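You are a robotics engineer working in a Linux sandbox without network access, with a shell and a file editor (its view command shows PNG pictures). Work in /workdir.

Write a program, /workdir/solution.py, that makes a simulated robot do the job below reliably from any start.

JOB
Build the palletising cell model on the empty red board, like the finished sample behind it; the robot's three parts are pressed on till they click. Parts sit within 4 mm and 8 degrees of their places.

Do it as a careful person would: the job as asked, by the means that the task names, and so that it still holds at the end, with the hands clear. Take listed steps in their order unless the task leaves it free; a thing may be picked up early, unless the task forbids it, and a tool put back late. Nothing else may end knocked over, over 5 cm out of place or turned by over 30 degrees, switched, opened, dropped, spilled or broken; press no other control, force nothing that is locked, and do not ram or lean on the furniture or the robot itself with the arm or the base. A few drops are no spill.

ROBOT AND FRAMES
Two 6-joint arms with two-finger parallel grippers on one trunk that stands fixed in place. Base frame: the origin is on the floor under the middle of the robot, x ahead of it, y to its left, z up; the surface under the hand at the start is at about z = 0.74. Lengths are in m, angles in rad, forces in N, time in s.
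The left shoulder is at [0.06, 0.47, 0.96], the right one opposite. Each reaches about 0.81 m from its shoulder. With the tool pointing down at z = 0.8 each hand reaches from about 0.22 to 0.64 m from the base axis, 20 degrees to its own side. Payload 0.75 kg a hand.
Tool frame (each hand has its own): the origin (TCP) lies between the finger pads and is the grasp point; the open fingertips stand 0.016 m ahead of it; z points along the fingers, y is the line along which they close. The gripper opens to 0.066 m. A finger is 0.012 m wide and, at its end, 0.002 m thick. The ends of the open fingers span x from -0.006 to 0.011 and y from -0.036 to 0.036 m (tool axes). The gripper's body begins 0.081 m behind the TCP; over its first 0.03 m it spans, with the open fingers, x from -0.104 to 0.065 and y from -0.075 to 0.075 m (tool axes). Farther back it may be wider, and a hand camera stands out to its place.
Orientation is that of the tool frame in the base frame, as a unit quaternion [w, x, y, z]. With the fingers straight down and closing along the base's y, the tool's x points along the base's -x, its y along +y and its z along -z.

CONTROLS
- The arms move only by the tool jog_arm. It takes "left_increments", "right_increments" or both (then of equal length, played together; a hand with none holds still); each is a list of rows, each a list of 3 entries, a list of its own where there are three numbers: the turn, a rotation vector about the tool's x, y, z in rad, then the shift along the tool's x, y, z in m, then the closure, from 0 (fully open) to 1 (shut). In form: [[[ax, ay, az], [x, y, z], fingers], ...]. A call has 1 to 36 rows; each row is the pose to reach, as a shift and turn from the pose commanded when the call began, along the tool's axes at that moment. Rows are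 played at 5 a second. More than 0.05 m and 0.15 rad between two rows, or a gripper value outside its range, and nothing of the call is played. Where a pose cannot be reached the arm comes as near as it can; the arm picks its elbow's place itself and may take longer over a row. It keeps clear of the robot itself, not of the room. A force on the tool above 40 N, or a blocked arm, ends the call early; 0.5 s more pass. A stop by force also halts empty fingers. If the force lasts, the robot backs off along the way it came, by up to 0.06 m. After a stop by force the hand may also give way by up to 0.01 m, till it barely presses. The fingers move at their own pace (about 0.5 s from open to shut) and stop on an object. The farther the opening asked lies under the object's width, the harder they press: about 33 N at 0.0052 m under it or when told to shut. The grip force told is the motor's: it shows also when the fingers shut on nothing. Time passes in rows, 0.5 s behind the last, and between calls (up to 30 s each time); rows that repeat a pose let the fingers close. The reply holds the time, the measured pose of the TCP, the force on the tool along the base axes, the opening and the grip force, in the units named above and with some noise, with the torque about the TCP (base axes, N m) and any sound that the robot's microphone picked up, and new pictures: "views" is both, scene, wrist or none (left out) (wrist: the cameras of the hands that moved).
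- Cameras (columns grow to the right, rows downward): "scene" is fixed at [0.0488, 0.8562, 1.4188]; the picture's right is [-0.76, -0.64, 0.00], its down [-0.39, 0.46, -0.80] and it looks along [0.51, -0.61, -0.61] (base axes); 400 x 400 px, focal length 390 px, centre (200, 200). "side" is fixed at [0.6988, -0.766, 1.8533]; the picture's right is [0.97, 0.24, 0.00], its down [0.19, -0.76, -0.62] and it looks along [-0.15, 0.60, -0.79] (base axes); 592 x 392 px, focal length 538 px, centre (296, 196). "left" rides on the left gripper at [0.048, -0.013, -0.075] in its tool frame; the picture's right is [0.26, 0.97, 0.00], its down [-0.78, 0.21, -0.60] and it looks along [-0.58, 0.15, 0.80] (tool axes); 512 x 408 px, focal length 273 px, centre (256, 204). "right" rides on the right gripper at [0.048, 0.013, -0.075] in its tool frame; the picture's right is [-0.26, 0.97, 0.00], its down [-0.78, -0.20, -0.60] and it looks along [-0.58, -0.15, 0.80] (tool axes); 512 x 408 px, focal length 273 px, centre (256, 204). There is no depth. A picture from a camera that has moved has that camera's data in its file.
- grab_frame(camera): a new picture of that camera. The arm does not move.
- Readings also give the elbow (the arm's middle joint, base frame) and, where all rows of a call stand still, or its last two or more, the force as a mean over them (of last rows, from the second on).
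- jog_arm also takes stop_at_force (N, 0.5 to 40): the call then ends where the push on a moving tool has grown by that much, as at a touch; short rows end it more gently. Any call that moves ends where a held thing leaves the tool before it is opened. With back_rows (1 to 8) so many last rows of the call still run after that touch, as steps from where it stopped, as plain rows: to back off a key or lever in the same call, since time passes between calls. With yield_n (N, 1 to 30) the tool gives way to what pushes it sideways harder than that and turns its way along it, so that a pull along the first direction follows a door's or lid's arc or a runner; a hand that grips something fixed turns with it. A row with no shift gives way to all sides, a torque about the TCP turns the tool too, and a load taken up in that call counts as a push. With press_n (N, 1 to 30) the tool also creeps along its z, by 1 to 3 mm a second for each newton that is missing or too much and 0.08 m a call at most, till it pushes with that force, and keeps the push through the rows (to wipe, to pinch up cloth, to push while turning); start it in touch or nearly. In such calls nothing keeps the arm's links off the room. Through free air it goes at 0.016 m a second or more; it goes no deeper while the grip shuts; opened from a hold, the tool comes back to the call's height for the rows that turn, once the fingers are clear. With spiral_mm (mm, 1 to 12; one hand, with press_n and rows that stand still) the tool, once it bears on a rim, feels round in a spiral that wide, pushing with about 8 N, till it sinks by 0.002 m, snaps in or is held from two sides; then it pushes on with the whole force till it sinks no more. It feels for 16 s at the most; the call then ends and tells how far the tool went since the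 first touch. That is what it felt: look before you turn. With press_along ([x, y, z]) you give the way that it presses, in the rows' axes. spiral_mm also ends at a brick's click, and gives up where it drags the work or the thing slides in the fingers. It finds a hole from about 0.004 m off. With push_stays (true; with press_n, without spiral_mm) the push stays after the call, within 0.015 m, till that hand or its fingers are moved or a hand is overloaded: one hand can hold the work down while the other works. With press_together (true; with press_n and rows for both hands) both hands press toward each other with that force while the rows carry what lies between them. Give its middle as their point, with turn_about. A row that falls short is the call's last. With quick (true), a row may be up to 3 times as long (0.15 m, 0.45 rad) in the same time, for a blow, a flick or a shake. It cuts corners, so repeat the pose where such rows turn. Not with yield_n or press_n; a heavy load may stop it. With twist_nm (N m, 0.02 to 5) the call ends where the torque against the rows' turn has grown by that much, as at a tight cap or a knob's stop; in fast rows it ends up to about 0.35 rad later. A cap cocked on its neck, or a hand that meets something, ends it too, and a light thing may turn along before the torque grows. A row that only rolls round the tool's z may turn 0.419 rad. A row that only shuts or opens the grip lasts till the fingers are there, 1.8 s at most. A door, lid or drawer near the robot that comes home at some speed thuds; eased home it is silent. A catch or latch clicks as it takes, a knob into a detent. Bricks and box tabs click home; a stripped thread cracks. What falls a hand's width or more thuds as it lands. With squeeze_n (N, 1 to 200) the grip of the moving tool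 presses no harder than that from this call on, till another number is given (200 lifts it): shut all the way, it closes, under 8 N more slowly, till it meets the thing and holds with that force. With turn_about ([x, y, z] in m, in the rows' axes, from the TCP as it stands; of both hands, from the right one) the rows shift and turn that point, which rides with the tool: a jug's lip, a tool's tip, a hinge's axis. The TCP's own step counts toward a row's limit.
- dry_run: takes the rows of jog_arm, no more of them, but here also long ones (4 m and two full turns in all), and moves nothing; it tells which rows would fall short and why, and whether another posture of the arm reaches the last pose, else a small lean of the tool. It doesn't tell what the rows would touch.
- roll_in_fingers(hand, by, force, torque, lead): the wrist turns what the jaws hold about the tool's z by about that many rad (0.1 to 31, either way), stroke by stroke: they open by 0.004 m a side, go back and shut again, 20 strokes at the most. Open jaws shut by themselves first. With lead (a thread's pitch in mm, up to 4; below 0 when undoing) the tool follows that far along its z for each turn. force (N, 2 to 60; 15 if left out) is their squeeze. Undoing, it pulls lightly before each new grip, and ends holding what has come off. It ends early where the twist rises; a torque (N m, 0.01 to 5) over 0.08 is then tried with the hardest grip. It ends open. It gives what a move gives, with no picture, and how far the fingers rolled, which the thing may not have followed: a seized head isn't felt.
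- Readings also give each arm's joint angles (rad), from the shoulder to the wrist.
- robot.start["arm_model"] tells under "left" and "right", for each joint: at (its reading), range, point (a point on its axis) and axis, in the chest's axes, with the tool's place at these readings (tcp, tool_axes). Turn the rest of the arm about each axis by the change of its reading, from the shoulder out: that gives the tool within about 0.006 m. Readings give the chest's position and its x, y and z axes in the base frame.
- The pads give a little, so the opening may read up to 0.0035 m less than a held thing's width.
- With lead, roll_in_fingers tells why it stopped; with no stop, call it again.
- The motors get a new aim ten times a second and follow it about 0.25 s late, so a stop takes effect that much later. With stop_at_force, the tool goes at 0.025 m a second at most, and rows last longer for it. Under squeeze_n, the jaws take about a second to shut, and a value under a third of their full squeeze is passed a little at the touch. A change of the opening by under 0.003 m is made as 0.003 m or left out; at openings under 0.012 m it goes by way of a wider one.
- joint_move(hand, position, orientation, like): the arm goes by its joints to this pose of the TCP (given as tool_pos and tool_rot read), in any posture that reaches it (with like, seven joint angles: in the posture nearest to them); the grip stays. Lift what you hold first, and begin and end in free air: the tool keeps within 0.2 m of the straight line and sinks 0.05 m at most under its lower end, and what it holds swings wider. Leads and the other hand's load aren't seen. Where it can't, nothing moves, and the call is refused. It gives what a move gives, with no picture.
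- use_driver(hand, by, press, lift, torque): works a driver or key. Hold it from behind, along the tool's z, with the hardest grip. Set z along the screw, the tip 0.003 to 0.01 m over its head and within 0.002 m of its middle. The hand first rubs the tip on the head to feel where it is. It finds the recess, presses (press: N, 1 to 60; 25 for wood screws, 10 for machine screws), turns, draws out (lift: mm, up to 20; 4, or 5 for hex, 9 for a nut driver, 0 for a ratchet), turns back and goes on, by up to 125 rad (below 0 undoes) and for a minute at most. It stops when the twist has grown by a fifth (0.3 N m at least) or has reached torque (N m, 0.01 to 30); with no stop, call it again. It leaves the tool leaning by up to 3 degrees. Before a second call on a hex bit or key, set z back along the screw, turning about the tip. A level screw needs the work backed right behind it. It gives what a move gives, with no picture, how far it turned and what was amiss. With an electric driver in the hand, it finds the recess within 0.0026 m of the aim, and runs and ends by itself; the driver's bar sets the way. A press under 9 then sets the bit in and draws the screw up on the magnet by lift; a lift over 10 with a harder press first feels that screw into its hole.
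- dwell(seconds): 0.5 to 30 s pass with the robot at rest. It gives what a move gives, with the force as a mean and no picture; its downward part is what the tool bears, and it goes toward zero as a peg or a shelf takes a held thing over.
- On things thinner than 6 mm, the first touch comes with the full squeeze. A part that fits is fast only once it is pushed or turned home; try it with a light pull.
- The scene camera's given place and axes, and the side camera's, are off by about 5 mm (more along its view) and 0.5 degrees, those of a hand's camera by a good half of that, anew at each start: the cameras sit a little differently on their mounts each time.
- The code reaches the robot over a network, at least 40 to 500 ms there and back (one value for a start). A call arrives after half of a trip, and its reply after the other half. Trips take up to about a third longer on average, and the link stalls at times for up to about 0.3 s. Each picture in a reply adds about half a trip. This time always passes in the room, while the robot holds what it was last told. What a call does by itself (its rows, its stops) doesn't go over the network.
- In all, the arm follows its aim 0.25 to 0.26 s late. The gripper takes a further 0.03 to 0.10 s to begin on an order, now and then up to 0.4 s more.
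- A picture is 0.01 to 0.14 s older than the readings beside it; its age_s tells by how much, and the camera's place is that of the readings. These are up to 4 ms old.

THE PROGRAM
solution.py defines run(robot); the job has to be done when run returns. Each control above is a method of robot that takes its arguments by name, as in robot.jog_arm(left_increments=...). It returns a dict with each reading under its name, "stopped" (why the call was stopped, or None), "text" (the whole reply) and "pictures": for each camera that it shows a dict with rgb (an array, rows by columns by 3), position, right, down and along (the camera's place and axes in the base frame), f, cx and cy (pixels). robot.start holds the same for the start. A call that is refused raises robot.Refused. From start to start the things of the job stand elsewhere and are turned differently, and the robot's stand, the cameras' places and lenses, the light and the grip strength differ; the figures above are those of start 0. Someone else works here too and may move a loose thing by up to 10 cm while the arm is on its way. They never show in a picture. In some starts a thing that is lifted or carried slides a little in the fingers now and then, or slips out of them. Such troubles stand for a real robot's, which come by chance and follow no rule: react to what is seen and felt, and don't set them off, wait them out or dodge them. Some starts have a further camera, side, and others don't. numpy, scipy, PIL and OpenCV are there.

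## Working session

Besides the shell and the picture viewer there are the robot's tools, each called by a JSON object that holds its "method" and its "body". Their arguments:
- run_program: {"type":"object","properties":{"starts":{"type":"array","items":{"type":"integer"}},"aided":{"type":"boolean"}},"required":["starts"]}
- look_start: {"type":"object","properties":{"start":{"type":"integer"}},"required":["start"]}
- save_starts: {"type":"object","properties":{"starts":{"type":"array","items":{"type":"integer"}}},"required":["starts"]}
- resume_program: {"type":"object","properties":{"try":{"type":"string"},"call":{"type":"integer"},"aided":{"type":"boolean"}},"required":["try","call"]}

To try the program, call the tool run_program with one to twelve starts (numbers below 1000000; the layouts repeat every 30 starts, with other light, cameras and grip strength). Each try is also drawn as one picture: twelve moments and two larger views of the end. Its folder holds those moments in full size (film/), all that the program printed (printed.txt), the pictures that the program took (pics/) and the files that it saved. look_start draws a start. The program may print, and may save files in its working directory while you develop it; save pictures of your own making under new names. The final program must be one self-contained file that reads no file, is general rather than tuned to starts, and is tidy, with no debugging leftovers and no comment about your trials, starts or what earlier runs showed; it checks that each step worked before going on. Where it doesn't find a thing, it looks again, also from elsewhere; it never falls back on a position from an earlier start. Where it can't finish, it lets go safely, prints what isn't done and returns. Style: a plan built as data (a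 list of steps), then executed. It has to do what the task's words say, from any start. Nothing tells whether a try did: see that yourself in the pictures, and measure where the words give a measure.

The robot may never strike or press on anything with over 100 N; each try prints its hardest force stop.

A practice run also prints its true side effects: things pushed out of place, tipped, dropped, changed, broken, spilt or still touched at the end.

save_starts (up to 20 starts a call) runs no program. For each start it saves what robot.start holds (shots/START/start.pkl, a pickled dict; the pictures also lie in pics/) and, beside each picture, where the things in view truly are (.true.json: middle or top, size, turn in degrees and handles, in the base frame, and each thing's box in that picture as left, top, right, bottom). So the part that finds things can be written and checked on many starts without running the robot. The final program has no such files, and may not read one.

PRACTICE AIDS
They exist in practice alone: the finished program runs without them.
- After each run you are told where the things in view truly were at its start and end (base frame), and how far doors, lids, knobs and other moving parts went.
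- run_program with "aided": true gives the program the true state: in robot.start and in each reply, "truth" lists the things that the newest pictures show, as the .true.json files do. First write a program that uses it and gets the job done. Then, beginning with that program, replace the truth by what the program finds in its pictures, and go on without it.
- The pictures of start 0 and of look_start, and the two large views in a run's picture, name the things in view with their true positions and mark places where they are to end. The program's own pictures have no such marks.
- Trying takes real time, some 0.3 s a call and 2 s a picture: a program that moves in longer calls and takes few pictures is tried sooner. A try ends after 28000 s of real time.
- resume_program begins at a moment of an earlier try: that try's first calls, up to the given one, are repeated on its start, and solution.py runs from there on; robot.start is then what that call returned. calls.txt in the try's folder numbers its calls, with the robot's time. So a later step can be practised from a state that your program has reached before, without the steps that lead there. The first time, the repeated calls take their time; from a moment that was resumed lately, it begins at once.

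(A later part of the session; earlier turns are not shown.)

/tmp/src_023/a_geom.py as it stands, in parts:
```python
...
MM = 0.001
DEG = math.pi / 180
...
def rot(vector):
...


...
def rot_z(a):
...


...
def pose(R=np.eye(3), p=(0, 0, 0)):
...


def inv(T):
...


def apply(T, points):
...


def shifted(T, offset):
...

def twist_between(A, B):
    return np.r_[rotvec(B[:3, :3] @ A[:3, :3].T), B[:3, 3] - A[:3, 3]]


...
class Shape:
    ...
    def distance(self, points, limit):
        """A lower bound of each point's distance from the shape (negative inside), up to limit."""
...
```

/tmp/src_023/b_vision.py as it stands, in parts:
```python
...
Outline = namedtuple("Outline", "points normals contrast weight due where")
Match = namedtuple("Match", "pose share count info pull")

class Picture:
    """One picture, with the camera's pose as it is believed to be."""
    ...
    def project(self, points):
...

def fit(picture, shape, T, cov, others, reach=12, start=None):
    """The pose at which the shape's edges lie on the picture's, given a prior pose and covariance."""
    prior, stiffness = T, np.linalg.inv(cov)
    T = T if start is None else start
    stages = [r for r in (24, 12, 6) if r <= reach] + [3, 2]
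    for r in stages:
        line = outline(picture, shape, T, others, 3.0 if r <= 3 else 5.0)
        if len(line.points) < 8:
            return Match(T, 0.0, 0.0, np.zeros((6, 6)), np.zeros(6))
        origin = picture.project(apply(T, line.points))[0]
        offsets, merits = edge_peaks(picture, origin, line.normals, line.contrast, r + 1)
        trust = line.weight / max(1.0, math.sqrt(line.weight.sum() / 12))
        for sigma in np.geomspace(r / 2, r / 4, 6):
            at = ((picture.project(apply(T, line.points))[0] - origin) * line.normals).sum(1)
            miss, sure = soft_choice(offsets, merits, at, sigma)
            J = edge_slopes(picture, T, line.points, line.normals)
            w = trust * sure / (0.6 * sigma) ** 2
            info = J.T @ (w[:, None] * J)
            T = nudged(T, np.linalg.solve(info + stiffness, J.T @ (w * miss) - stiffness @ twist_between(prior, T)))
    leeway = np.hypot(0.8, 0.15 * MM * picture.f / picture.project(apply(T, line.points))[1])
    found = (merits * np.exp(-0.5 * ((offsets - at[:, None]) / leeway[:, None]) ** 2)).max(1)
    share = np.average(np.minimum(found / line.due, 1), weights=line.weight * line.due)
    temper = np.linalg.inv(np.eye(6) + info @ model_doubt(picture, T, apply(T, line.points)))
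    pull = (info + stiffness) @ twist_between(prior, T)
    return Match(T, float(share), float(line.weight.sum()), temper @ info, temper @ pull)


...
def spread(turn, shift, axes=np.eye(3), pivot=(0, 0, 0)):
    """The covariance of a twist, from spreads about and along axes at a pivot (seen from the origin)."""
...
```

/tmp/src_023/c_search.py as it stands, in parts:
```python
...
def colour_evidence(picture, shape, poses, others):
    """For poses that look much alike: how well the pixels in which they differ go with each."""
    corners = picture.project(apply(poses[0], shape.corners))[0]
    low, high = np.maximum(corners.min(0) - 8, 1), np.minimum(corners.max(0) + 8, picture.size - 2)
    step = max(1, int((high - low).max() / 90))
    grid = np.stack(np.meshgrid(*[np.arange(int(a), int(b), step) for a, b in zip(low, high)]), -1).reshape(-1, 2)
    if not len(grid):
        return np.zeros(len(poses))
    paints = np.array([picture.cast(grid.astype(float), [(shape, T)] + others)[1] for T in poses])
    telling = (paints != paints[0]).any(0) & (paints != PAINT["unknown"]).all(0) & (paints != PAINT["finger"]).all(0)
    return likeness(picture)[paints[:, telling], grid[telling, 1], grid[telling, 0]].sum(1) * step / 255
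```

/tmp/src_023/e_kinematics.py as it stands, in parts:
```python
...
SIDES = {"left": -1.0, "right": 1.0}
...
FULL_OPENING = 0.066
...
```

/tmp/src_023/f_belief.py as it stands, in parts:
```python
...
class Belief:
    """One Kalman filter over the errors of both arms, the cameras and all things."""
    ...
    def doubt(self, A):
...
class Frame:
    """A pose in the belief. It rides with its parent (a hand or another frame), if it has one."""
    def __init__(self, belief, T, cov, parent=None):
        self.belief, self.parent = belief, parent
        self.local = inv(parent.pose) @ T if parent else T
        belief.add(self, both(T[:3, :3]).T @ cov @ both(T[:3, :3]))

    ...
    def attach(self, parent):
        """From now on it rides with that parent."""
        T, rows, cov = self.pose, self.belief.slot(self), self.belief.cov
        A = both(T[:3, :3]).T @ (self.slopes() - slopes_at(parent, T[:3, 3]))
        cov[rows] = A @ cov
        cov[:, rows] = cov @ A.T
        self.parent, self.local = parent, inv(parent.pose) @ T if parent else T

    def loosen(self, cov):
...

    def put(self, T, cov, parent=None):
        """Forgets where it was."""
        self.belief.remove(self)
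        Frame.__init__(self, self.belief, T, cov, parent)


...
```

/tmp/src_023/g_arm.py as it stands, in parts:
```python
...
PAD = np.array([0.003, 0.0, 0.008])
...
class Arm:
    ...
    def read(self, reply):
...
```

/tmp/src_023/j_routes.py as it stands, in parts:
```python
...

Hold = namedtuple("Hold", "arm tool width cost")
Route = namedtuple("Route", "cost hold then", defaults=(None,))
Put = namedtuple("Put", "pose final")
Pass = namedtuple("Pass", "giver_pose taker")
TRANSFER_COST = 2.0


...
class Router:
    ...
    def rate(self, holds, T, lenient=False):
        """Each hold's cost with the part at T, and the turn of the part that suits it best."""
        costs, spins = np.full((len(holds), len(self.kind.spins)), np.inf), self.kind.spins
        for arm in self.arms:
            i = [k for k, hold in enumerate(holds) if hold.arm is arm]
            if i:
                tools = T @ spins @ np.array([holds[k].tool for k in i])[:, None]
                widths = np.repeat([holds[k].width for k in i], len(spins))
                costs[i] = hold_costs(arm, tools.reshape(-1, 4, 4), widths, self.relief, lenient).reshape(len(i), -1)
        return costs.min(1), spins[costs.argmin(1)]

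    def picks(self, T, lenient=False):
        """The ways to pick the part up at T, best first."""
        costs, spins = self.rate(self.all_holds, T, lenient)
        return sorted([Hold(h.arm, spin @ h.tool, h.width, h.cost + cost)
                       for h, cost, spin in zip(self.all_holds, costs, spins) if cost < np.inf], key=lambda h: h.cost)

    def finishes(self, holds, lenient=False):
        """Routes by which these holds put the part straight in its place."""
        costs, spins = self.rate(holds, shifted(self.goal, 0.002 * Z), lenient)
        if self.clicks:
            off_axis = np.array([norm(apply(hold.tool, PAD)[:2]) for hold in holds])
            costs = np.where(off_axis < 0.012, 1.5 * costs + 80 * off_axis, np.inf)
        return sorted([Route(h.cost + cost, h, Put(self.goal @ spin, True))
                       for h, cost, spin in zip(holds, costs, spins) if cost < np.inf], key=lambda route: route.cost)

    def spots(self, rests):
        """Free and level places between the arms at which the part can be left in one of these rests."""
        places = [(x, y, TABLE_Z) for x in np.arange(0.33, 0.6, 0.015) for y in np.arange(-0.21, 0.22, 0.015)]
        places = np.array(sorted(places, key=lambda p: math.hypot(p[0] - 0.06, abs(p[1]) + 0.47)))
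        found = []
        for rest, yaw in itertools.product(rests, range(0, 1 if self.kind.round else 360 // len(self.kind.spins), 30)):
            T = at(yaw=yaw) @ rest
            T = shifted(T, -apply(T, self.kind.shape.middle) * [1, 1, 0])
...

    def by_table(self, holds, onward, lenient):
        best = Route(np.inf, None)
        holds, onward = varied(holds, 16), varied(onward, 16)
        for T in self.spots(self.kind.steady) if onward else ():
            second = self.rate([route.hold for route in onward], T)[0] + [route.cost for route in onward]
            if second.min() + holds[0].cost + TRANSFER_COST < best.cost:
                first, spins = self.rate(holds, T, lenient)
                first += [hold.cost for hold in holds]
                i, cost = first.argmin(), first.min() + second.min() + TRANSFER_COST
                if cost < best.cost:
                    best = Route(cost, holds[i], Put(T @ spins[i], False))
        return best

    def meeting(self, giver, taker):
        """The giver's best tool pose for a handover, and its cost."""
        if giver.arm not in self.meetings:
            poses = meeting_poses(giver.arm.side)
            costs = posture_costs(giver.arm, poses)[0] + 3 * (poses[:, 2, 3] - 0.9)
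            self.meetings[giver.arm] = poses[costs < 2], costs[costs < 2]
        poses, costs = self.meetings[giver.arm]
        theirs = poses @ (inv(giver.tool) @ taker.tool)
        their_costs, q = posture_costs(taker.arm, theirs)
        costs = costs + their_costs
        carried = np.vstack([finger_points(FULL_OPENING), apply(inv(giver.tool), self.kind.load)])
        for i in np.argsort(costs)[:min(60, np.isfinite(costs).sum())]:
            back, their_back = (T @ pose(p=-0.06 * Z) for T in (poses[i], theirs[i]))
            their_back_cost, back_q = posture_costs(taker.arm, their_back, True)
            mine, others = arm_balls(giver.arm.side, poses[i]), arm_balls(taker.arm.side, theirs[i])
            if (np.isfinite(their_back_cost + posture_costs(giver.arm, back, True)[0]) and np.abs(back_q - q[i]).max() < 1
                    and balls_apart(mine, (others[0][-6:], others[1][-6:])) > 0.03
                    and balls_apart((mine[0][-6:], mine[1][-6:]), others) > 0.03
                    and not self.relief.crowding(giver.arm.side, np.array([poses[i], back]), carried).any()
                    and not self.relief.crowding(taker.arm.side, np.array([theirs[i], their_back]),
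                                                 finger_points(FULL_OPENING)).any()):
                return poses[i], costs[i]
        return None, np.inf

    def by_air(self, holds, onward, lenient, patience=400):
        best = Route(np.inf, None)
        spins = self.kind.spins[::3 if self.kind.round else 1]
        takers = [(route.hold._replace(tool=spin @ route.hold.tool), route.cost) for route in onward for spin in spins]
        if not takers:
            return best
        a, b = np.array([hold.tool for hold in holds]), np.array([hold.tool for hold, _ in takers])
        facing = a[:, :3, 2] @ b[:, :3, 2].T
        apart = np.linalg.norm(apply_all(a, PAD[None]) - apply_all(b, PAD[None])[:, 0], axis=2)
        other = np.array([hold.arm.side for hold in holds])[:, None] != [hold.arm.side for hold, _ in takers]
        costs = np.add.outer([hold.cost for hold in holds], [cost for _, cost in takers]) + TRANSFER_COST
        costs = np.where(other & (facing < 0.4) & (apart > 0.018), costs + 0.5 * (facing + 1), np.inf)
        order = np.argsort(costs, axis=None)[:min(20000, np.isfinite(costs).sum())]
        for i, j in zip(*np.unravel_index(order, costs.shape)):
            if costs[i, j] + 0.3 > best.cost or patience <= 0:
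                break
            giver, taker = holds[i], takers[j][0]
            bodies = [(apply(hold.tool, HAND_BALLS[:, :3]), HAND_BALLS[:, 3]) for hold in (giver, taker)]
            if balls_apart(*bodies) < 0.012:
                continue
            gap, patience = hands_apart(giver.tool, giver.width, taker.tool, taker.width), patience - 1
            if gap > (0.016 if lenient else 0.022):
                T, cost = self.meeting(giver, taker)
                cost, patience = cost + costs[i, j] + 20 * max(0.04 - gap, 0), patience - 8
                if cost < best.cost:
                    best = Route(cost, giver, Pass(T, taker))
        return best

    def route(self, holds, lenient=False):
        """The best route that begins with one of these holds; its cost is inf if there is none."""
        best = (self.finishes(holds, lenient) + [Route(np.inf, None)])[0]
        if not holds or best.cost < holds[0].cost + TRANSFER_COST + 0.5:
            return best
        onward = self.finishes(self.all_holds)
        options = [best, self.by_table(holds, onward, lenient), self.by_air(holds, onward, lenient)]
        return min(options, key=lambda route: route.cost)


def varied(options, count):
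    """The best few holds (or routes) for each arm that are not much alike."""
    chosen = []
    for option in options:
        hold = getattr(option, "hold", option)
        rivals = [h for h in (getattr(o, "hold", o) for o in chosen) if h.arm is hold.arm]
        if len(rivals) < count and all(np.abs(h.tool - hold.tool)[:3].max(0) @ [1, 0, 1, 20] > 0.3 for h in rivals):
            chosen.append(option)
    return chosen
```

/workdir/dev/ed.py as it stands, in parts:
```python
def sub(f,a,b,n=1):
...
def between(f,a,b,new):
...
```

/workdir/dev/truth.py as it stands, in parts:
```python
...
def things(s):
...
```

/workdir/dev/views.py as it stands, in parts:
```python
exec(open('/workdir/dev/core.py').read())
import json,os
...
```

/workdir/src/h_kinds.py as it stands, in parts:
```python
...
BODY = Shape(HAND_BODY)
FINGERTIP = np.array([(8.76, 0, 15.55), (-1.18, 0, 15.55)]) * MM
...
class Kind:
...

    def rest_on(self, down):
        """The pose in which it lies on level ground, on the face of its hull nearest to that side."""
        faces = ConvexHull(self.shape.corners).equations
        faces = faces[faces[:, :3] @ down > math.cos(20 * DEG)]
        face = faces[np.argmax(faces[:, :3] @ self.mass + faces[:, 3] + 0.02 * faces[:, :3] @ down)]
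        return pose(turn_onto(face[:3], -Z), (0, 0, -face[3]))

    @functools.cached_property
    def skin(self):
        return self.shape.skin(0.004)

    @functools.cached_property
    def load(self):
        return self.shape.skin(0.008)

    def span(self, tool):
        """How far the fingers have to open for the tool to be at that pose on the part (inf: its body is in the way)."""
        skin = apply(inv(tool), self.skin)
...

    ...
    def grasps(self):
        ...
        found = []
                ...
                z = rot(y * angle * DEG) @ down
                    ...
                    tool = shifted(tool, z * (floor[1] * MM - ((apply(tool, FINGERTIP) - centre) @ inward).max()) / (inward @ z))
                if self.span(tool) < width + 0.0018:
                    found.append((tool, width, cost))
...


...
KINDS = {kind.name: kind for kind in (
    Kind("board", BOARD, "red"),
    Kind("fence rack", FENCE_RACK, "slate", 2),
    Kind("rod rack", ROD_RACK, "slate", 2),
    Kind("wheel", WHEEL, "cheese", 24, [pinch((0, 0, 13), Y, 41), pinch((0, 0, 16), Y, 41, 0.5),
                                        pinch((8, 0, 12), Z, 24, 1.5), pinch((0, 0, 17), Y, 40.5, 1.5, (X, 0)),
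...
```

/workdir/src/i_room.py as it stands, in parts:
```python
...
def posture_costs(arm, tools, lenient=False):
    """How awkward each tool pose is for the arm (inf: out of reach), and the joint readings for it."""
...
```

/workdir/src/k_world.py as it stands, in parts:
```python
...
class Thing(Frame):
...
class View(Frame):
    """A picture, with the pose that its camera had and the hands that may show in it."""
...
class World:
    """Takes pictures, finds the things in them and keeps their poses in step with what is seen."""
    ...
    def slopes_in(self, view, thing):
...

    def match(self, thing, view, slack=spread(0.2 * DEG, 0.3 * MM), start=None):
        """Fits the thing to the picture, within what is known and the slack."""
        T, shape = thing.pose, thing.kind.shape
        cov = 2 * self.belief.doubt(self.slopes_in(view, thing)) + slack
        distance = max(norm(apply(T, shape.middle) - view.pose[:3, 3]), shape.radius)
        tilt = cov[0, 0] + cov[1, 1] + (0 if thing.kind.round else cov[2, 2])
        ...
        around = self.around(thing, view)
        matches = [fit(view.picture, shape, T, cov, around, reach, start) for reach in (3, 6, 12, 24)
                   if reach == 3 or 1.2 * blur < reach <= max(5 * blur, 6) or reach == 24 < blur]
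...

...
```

```bash
cd /workdir; export OMP_NUM_THREADS=1 OPENBLAS_NUM_THREADS=1; python - <<'E'
exec(open('/workdir/dev/ed.py').read())
between('src/h_kinds.py','    def span(self, tool):','    @functools.cached_property\n    def grasps','''    def span(self, tool, width):
        """How wide the part is within the sweep of fingers that open for that width (inf: the hand itself is in the way)."""
        skin = apply(inv(tool), self.skin)
        x, wide, behind = skin[:, 0], np.abs(skin[:, 1]), FINGERTIP[0, 2] - skin[:, 2]
        swept = ((behind > 0) & (x < 0.009 + 0.2 * behind) & (x > -0.001 - 0.35 * behind)
                 & (wide < width / 2 + 0.012 + 0.35 * behind))
        return 2 * wide[swept].max(initial=0) if BODY.distance(skin, 0.01).min() > 0.008 else np.inf

''')
sub('src/h_kinds.py','self.span(tool) <','self.span(tool, width) <')
sub('src/j_routes.py','Hold = namedtuple("Hold", "arm tool width cost")','Hold = namedtuple("Hold", "arm tool width cost askew", defaults=(0.0,))')
between('src/j_routes.py','    def picks(self','    def finishes','''    def picks(self, T, lenient=False):
        """The ways to pick the part up at T, best first."""
        holds = self.all_holds
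        costs, spins = self.rate(holds, T, lenient)
        if lenient and not self.kind.round and costs.min() == np.inf:
            holds = self.askew(T)
            costs, spins = self.rate(holds, T, lenient)
        return sorted([h._replace(tool=spin @ h.tool, cost=h.cost + cost)
                       for h, cost, spin in zip(holds, costs, spins) if cost < np.inf], key=lambda h: h.cost)

    def askew(self, T):
        """Holds with the hand turned off the part's line, about the vertical; the fingers turn the part as they shut."""
        holds = []
        for hold, angle in itertools.product(self.all_holds, np.array([10, -10, 20, -20, 30, -30]) * DEG):
            tool = inv(T) @ turned_about(T @ hold.tool, apply(T @ hold.tool, PAD), angle)
            if (T @ tool)[2, 2] < -0.15 and posture_costs(hold.arm, T @ tool, True)[0] < np.inf:
                width = self.kind.span(tool, FULL_OPENING)
                if width < FULL_OPENING - 0.008:
                    holds.append(Hold(hold.arm, tool, width, hold.cost + 1 + 4 * abs(angle), angle))
        return holds

''')
sub('src/j_routes.py','''        return costs.min(1), spins[costs.argmin(1)]''','''        return costs.min(1), spins[costs.argmin(1)]''')
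sub('src/a_geom.py','''def twist_between(A, B):''','''def turned_about(T, point, angle):
    """T turned about the vertical through that point."""
    return pose(rot_z(angle), point) @ shifted(T, -point)


def twist_between(A, B):''')
between('src/j_routes.py','    def route(self','def varied','''    def roundabout(self, holds):
        """A route by way of a place on the table from which the part needs yet another transfer."""
        holds, options = varied(holds, 16), []
        for T in self.spots(self.kind.steady):
            costs, spins = self.rate(holds, T, True)
            costs += [hold.cost for hold in holds]
            options.append(Route(costs.min(), holds[costs.argmin()], Put(T @ spins[costs.argmin()], False)))
        best = Route(np.inf, None)
        for first in sorted(options, key=lambda route: route.cost)[:24]:
            if first.cost + 2 * TRANSFER_COST + 2 < best.cost:
                cost = first.cost + TRANSFER_COST + self.route(self.picks(first.then.pose)).cost
                best = min(best, first._replace(cost=cost), key=lambda route: route.cost)
        return best

    def route(self, holds, lenient=False):
        """The best route that begins with one of these holds; its cost is inf if there is none."""
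        best = (self.finishes(holds, lenient) + [Route(np.inf, None)])[0]
        if not holds or best.cost < holds[0].cost + TRANSFER_COST + 0.5:
            return best
        options = [best, self.by_table(holds, self.onward, lenient), self.by_air(holds, self.onward, lenient)]
        best = min(options, key=lambda route: route.cost)
        return self.roundabout(holds) if lenient and self.onward and not best.hold else best

    @functools.cached_property
    def onward(self):
        """The routes that end a transfer."""
        return self.finishes(self.all_holds) or self.finishes(self.all_holds, True)


''')
sub('src/j_routes.py','self.by_table(holds, self.onward, lenient), self.by_air(holds, self.onward, lenient)','self.by_table(holds, lenient), self.by_air(holds, lenient)')
sub('src/j_routes.py','def by_table(self, holds, onward, lenient):','def by_table(self, holds, lenient):')
sub('src/j_routes.py','varied(holds, 16), varied(onward, 16)','varied(holds, 16), varied(self.onward, 16)')
sub('src/j_routes.py','def by_air(self, holds, onward, lenient, patience=400):','def by_air(self, holds, lenient, patience=400):')
sub('src/j_routes.py','for route in onward for spin in spins]','for route in self.onward for spin in spins]')
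E
(timeout 550 python dev/t_plan.py 30 36 88 > /tmp/a.txt 2>&1 &) ; timeout 550 python dev/t_plan.py 52 80 73 67; sleep 5; cat /tmp/a.txt
```

```text
52 mawh1 mawh2 mawh3 po2 po3 po1 pa:T2.6 pawh1 pawh2 ba:T2.4 be ca fe1 fe2 fe3:P4.4 upar:P3.7 fo:P7.1 4+5s
80 mawh1:T2.0 mawh2:T2.0 mawh3:T2.0 po3:P5.2 po2:P5.1 po1:3.9 pa:T3.9 pawh1 pawh2 ba be ca:T2.4 fe1 fe2 fe3:P4.7 upar:P12.1 fo:T8.9 3+11s
73 mawh1 mawh2 mawh3 po2 po1 po3 pa pawh1 ba be pawh2 ca:T3.6 fe1 fe2 fe3 upar:P4.5 !!forearm(picks [42] fin 2) 2+5s
67 mawh1 mawh2 mawh3 po1 po3 po2 pa pawh1:T2.1 pawh2:T2.1 ba be:P5.5 ca fe1:3.9 fe2 fe3 upar:T5.5 fo:P5.1 3+6s
30 mawh1 mawh2 mawh3 po3 po1 po2 pa pawh1 pawh2:6.5 ba:T2.3 be ca fe1:P4.1 fe2:P9.7 fe3:4.5 upar:P3.5 fo:P4.4 4+4s
36 mawh1 mawh2 mawh3 po3 po1 po2 pa pawh1 pawh2 ba fe1:4.1 be:P5.2 fe2 fe3 upar:P4.1 fo:P5.0 ca:T7.8 3+5s
88 mawh1 mawh2 mawh3 po3 po1 po2 pa pawh1 pawh2 ba be ca fe1:P4.6 fe2 fe3 upar:P6.6 fo:P4.6 3+5s
```

```bash
cd /workdir; export OMP_NUM_THREADS=1 OPENBLAS_NUM_THREADS=1; python - <<'E'
exec(open('/workdir/dev/ed.py').read())
between('src/j_routes.py','    def by_table(self','    def meeting(','''    @functools.cached_property
    def onward(self):
        """The routes that may follow a transfer."""
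        return self.finishes(self.all_holds) or self.finishes(self.all_holds, True)

    @functools.cached_property
    def stations(self):
        """Places on the table from which the part can be taken straight to its place, with the cost of that."""
        onward = varied(self.onward, 16)
        holds, costs = [route.hold for route in onward], [route.cost for route in onward]
        options = [((self.rate(holds, T)[0] + costs).min(), T) for T in (self.spots(self.kind.steady) if onward else ())]
        return sorted([option for option in options if option[0] < np.inf], key=lambda option: option[0])

    def by_table(self, holds, stations, lenient):
        """For each hold its best route by way of one of these places, best first."""
        routes = [NO_ROUTE] * len(holds)
        for later, T in stations:
            costs, spins = self.rate(holds, T, lenient)
            routes = [cheapest([route, Route(hold.cost + cost + TRANSFER_COST + later, hold, Put(T @ spin, False))])
                      for route, hold, cost, spin in zip(routes, holds, costs, spins)]
        return sorted([route for route in routes if route.hold], key=lambda route: route.cost)

''')
between('src/j_routes.py','    def roundabout(self','def varied','''    def roundabout(self, holds):
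        """A route with two transfers: from hand to hand and then by the table, or by the table and then anyhow."""
        best = self.by_air(holds, self.by_table(self.all_holds, self.stations, False), True)
        firsts = [cheapest(self.by_table(varied(holds, 16), [(0, T)], True)) for T in self.spots(self.kind.steady)]
        for first in sorted(firsts, key=lambda route: route.cost)[:24]:
            if first.cost + TRANSFER_COST + 2 < best.cost:
                best = cheapest([best, first._replace(cost=first.cost + self.route(self.picks(first.then.pose)).cost)])
        return best

    def route(self, holds, lenient=False):
        """The best route that begins with one of these holds."""
        best = cheapest(self.finishes(holds, lenient))
        if not holds or best.cost < holds[0].cost + TRANSFER_COST + 0.5:
            return best
        best = cheapest([best, *self.by_table(varied(holds, 16), self.stations, lenient), self.by_air(holds, self.onward, lenient)])
        return self.roundabout(holds) if lenient and self.onward and not best.hold else best


def cheapest(routes):
    return min([NO_ROUTE, *routes], key=lambda route: route.cost)


''')
sub('src/j_routes.py','def by_air(self, holds, lenient, patience=400):\n        best = Route(np.inf, None)','def by_air(self, holds, onward, lenient, patience=400):\n        best = NO_ROUTE')
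sub('src/j_routes.py','for route in self.onward for spin in spins]','for route in onward for spin in spins]')
sub('src/j_routes.py','TRANSFER_COST = 2.0\n','NO_ROUTE = Route(np.inf, None)\nTRANSFER_COST = 2.0\n')
sub('src/o_builder.py','Route(np.inf, None)','NO_ROUTE')
E
(timeout 570 python dev/t_plan.py 33 35 41 44 46 54 59 61 64 68 69 70 72 75 > /tmp/a.txt 2>&1 &) ; timeout 570 python dev/t_plan.py 73 52 80 77 78 79 81 83 87 32 85 86; sleep 20; cat /tmp/a.txt
```

```text
73 mawh1 mawh2 mawh3 po2 po1 po3 pa pawh1 ba be pawh2 ca:T3.6 fe1 fe2 fe3 upar:P4.5 fo:P8.9 4+5s
52 mawh1 mawh2 mawh3 po2 po3 po1 pa:T2.6 pawh1 pawh2 ba:T2.4 be ca fe1 fe2 fe3:P4.4 upar:P3.7 fo:P7.1 3+6s
80 mawh1:T2.0 mawh2:T2.0 mawh3:T2.0 po3:P5.2 po2:P5.1 po1:3.9 pa:T3.9 pawh1 pawh2 ba be ca:T2.4 fe1 fe2 fe3:P4.7 upar:P12.1 fo:P7.6 3+15s
77 mawh1 mawh2 mawh3 po3 po1 po2 pa pawh1 pawh2 ba be ca:T3.0 fe1:P4.3 fe2 fe3 upar:P3.9 fo:P4.5 4+6s
78 mawh1 mawh2 mawh3 po3 po1 po2 pa pawh1 pawh2 ba:T2.0 be ca fe1:P4.1 fe2:P4.8 fe3 upar:P3.4 fo:P4.4 3+5s
79 mawh1 mawh2 mawh3 po3 po1 po2 pa pawh1 pawh2 ba:T2.0 be fe2:P4.4 ca fe1:P4.1 fe3 upar:P3.5 fo:P4.5 3+5s
81 mawh1 mawh2 mawh3 po3 po1 po2 pa pawh1 pawh2 ba be ca:T3.0 fe1:P4.1 fe2 fe3 upar:P3.5 fo:P4.5 3+5s
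83 mawh1 mawh2 mawh3 po3 po1 po2 pa pawh1 pawh2 ba:T2.5 be:P5.2 ca fe1:P4.5 fe2:P9.8 fe3 upar:P3.6 fo:P4.4 2+5s
87 mawh1 mawh2 mawh3 po2 po1 po3 pa pawh1 pawh2 ba:T2.5 be ca fe1 fe2 fe3 upar:P3.5 fo:P4.3 3+4s
32 mawh1 mawh2 mawh3 po1 po3 po2 pa pawh1 pawh2 ba fe2 be:P5.2 fe1:P5.7 ca fe3 upar:P3.6 !!forearm(picks [] fin 15) 3+4s
85 mawh1 mawh2 mawh3 po3 po1 po2 pa pawh1 pawh2 ba be:P4.9 ca:T4.0 fe1:P4.9 fe2 fe3 upar:P4.0 !!forearm(picks [] fin 16) 3+5s
86 mawh1 mawh2 mawh3 po3 po1 po2 pa pawh1 pawh2 ba be ca:T3.2 fe1:P4.8 fe2 fe3 upar:P3.5 !!forearm(picks [] fin 19) 3+5s
33 mawh1 mawh2 mawh3 po1 po3 po2 pa pawh1 pawh2 ba be:P5.3 ca fe1:P5.6 fe3 upar:P4.3 fe2:4.9 fo:P4.0 4+5s
35 mawh1 fe1:P8.7 mawh2 mawh3 po3 po1 po2 pa pawh1 ba:T3.7 be:P4.9 pawh2 ca:T4.4 fe2 fe3 upar:P3.8 fo:P5.5 3+6s
41 mawh1 mawh2 mawh3 po1 po3 po2 pa pawh1 pawh2 ba be ca:T2.7 fe1 fe2 fe3 upar:P3.4 fo:P5.5 3+4s
44 mawh1 mawh2 mawh3 po3 po1 po2 pa pawh1 fe1:P8.0 fe2:P8.9 ba:T2.9 be:P5.2 pawh2 ca fe3 upar:P3.7 fo:P4.4 2+4s
46 ca:3.4 mawh1 mawh2 mawh3 po2 po3 po1 pa pawh1:3.0 pawh2:3.2 ba be fe1 fe2 fe3 upar:P3.4 fo:P5.5 3+4s
54 mawh1 mawh2 mawh3 po3 po1 po2 pa:P4.9 pawh1 pawh2 ba be ca fe1 fe2:P5.5 fe3:P5.8 upar:P4.3 fo:P5.7 3+5s
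59 mawh1 mawh2 mawh3 po3 po1 po2 pa pawh1 pawh2 be:5.1 ca fe1:P7.9 fe2:P8.2 fe3 ba:T3.3 upar:P4.0 fo:P4.2 2+5s
61 mawh1 mawh2 mawh3 po3 po1 po2 pa pawh1 pawh2 ba be:P5.7 ca fe1:P4.2 fe2 fe3 upar:P3.7 fo:P4.4 3+4s
64 mawh1 mawh2 mawh3 po3 po2 po1 pa pawh1 pawh2 ba be ca fe1:P4.2 fe2:P4.5 fe3:3.4 upar:P3.4 fo:P4.7 3+5s
68 mawh1 mawh2 mawh3 po3 po1 po2 pa pawh1 pawh2 ba be ca fe1:P5.1 fe2 fe3 upar:P4.2 fo:P5.4 3+4s
69 mawh1 mawh2 mawh3 po1 po3 po2 pa pawh1 pawh2 ba:T2.0 be ca fe1:P4.1 fe2:P4.4 fe3 upar:P3.4 fo:P4.5 4+5s
70 mawh1 mawh2 mawh3 po3 po1 po2 pa pawh1 pawh2 ba be fe2:P4.3 ca fe1:P4.1 fe3 upar:P3.5 fo:P4.9 3+4s
72 mawh1 mawh2 mawh3 po3 po1 po2 pa pawh1 pawh2 ba be:P5.5 ca fe1:4.0 fe2 fe3 upar:P3.9 fo:P4.7 3+4s
75 mawh1 mawh2 mawh3 po3 po1 po2 pa pawh1 pawh2 ba be:3.2 ca fe1:P4.2 fe2 fe3 upar:P3.5 fo:P4.6 3+5s
```

```bash
cd /workdir; export OMP_NUM_THREADS=1 OPENBLAS_NUM_THREADS=1; python - <<'E'
exec(open('/workdir/dev/ed.py').read())
sub('src/a_geom.py','''def turned_about(T, point, angle):
    """T turned about the vertical through that point."""
    return pose(rot_z(angle), point) @ shifted(T, -point)''','''def turned_about(T, point, turn):
    return pose(rot(turn), point) @ shifted(T, -point)''')
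sub('src/j_routes.py','apply(T @ hold.tool, PAD), angle)','apply(T @ hold.tool, PAD), angle * Z)')
sub('src/b_vision.py','"Match", "pose share count info pull"','"Match", "prior pose share count info pull"')
sub('src/b_vision.py','reach=12, start=None):','reach=12):')
sub('src/b_vision.py','    T = T if start is None else start\n','')
sub('src/b_vision.py','Match(T, 0.0','Match(prior, T, 0.0')
sub('src/b_vision.py','Match(T, float','Match(prior, T, float')
sub('src/c_search.py','corners = picture.project(apply(poses[0], shape.corners))[0]','corners = picture.project(np.vstack([apply(T, shape.corners) for T in poses]))[0]')
sub('src/f_belief.py','''    def put(self, T, cov''','''    def move_to(self, T):
        self.local = inv(self.parent.pose) @ T if self.parent else T

    def put(self, T, cov''')
sub('src/f_belief.py','''        self.local = inv(parent.pose) @ T if parent else T
        belief.add''','''        self.move_to(T)
        belief.add''')
sub('src/f_belief.py','''        self.parent, self.local = parent, inv(parent.pose) @ T if parent else T
''','''        self.parent = parent
        self.move_to(T)
''')
sub('src/k_world.py','''    def match(self, thing, view, slack=spread(0.2 * DEG, 0.3 * MM), start=None):
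        """Fits the thing to the picture, within what is known and the slack."""
        T, shape = thing.pose, thing.kind.shape
        cov = 2 * self.belief.doubt(self.slopes_in(view, thing)) + slack
''','''    def match(self, thing, view, T, slack=spread(0.2 * DEG, 0.3 * MM)):
        """Fits the thing to the picture from the pose T, within what is known and the slack."""
        shape, cov = thing.kind.shape, 2 * self.belief.doubt(self.slopes_in(view, thing)) + slack
''')
sub('src/k_world.py','around, reach, start) for','around, reach) for')
E
cat > dev/t_slide.py <<'E'
exec(open('/workdir/dev/core.py').read())
import json,os
class FA(Arm):
    pose=None
    def __init__(s,name,T,w,b):s.name,s.pose,s.width,s.b=name,T,w,b
    def slopes(s):return np.zeros((6,len(s.b.cov)))
def load(f):
    d=pickle.load(open(f,'rb'));r=os.path.dirname(f);p=f"{r}/pics/{d['call']:03d}_{d['arm']}"
    if 'png' in d:
        j=dict(rgb=cv2.imdecode(d['png'],1),right=X,down=Y,along=Z,position=Z,f=d['f'],cx=256,cy=204)
    elif os.path.exists(p+'.png'):j=json.load(open(p+'.json'));j['rgb']=cv2.imread(p+'.png')[...,::-1]
    else:return None
    d['pic']=Picture(j);return d
def world(d):
    w=World.__new__(World);w.belief=b=Belief();w.arms=[FA(n,T,wd,b) for n,(T,wd) in zip(SIDES,d['hands'])];A={a.name:a for a in w.arms};w.things=[]
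    for n,T,known,par,cov in d['things']:
        t=Thing(b,KINDS[n],T,cov+1e-12*np.eye(6),A.get(par));t.lost=not known;t.evidence[0]=999;w.things.append(t)
    w.board=w.things[0];v=View(copy.copy(d['pic']),Frame(b,d['camera'],np.zeros((6,6)),A[d['arm']]),w.arms);return w,v
def views(pat='023_*'):
    for f in sorted(glob.glob(f'/workdir/runs/{pat}/v[0-9]*.pkl')):
        d=load(f)
        if d:d['tag']=f.split('start')[1].replace('.pkl','');yield d
E
cat > /tmp/t.py <<'E'
exec(open('/workdir/dev/t_slide.py').read())
C=Counter()
for d in views():
    for n,T,k,par,cov in d['things']:
        if par:C[n,par==d['arm']]+=1
print(C)
E
python /tmp/t.py; cat runs/023_start64/pics/020_right.json | head -c 400
```

```text
Counter({('wheel', True): 16, ('post', True): 14, ('fence', True): 11, ('fence', False): 9, ('base', True): 9, ('post', False): 8, ('cabinet', False): 6, ('cabinet', True): 5, ('pallet', True): 4, ('upper arm', False): 4, ('forearm', True): 4, ('beacon', False): 4, ('beacon', True): 4, ('forearm', False): 4, ('upper arm', True): 2, ('base', False): 1})cat: runs/023_start64/pics/020_right.json: No such file or directory
```

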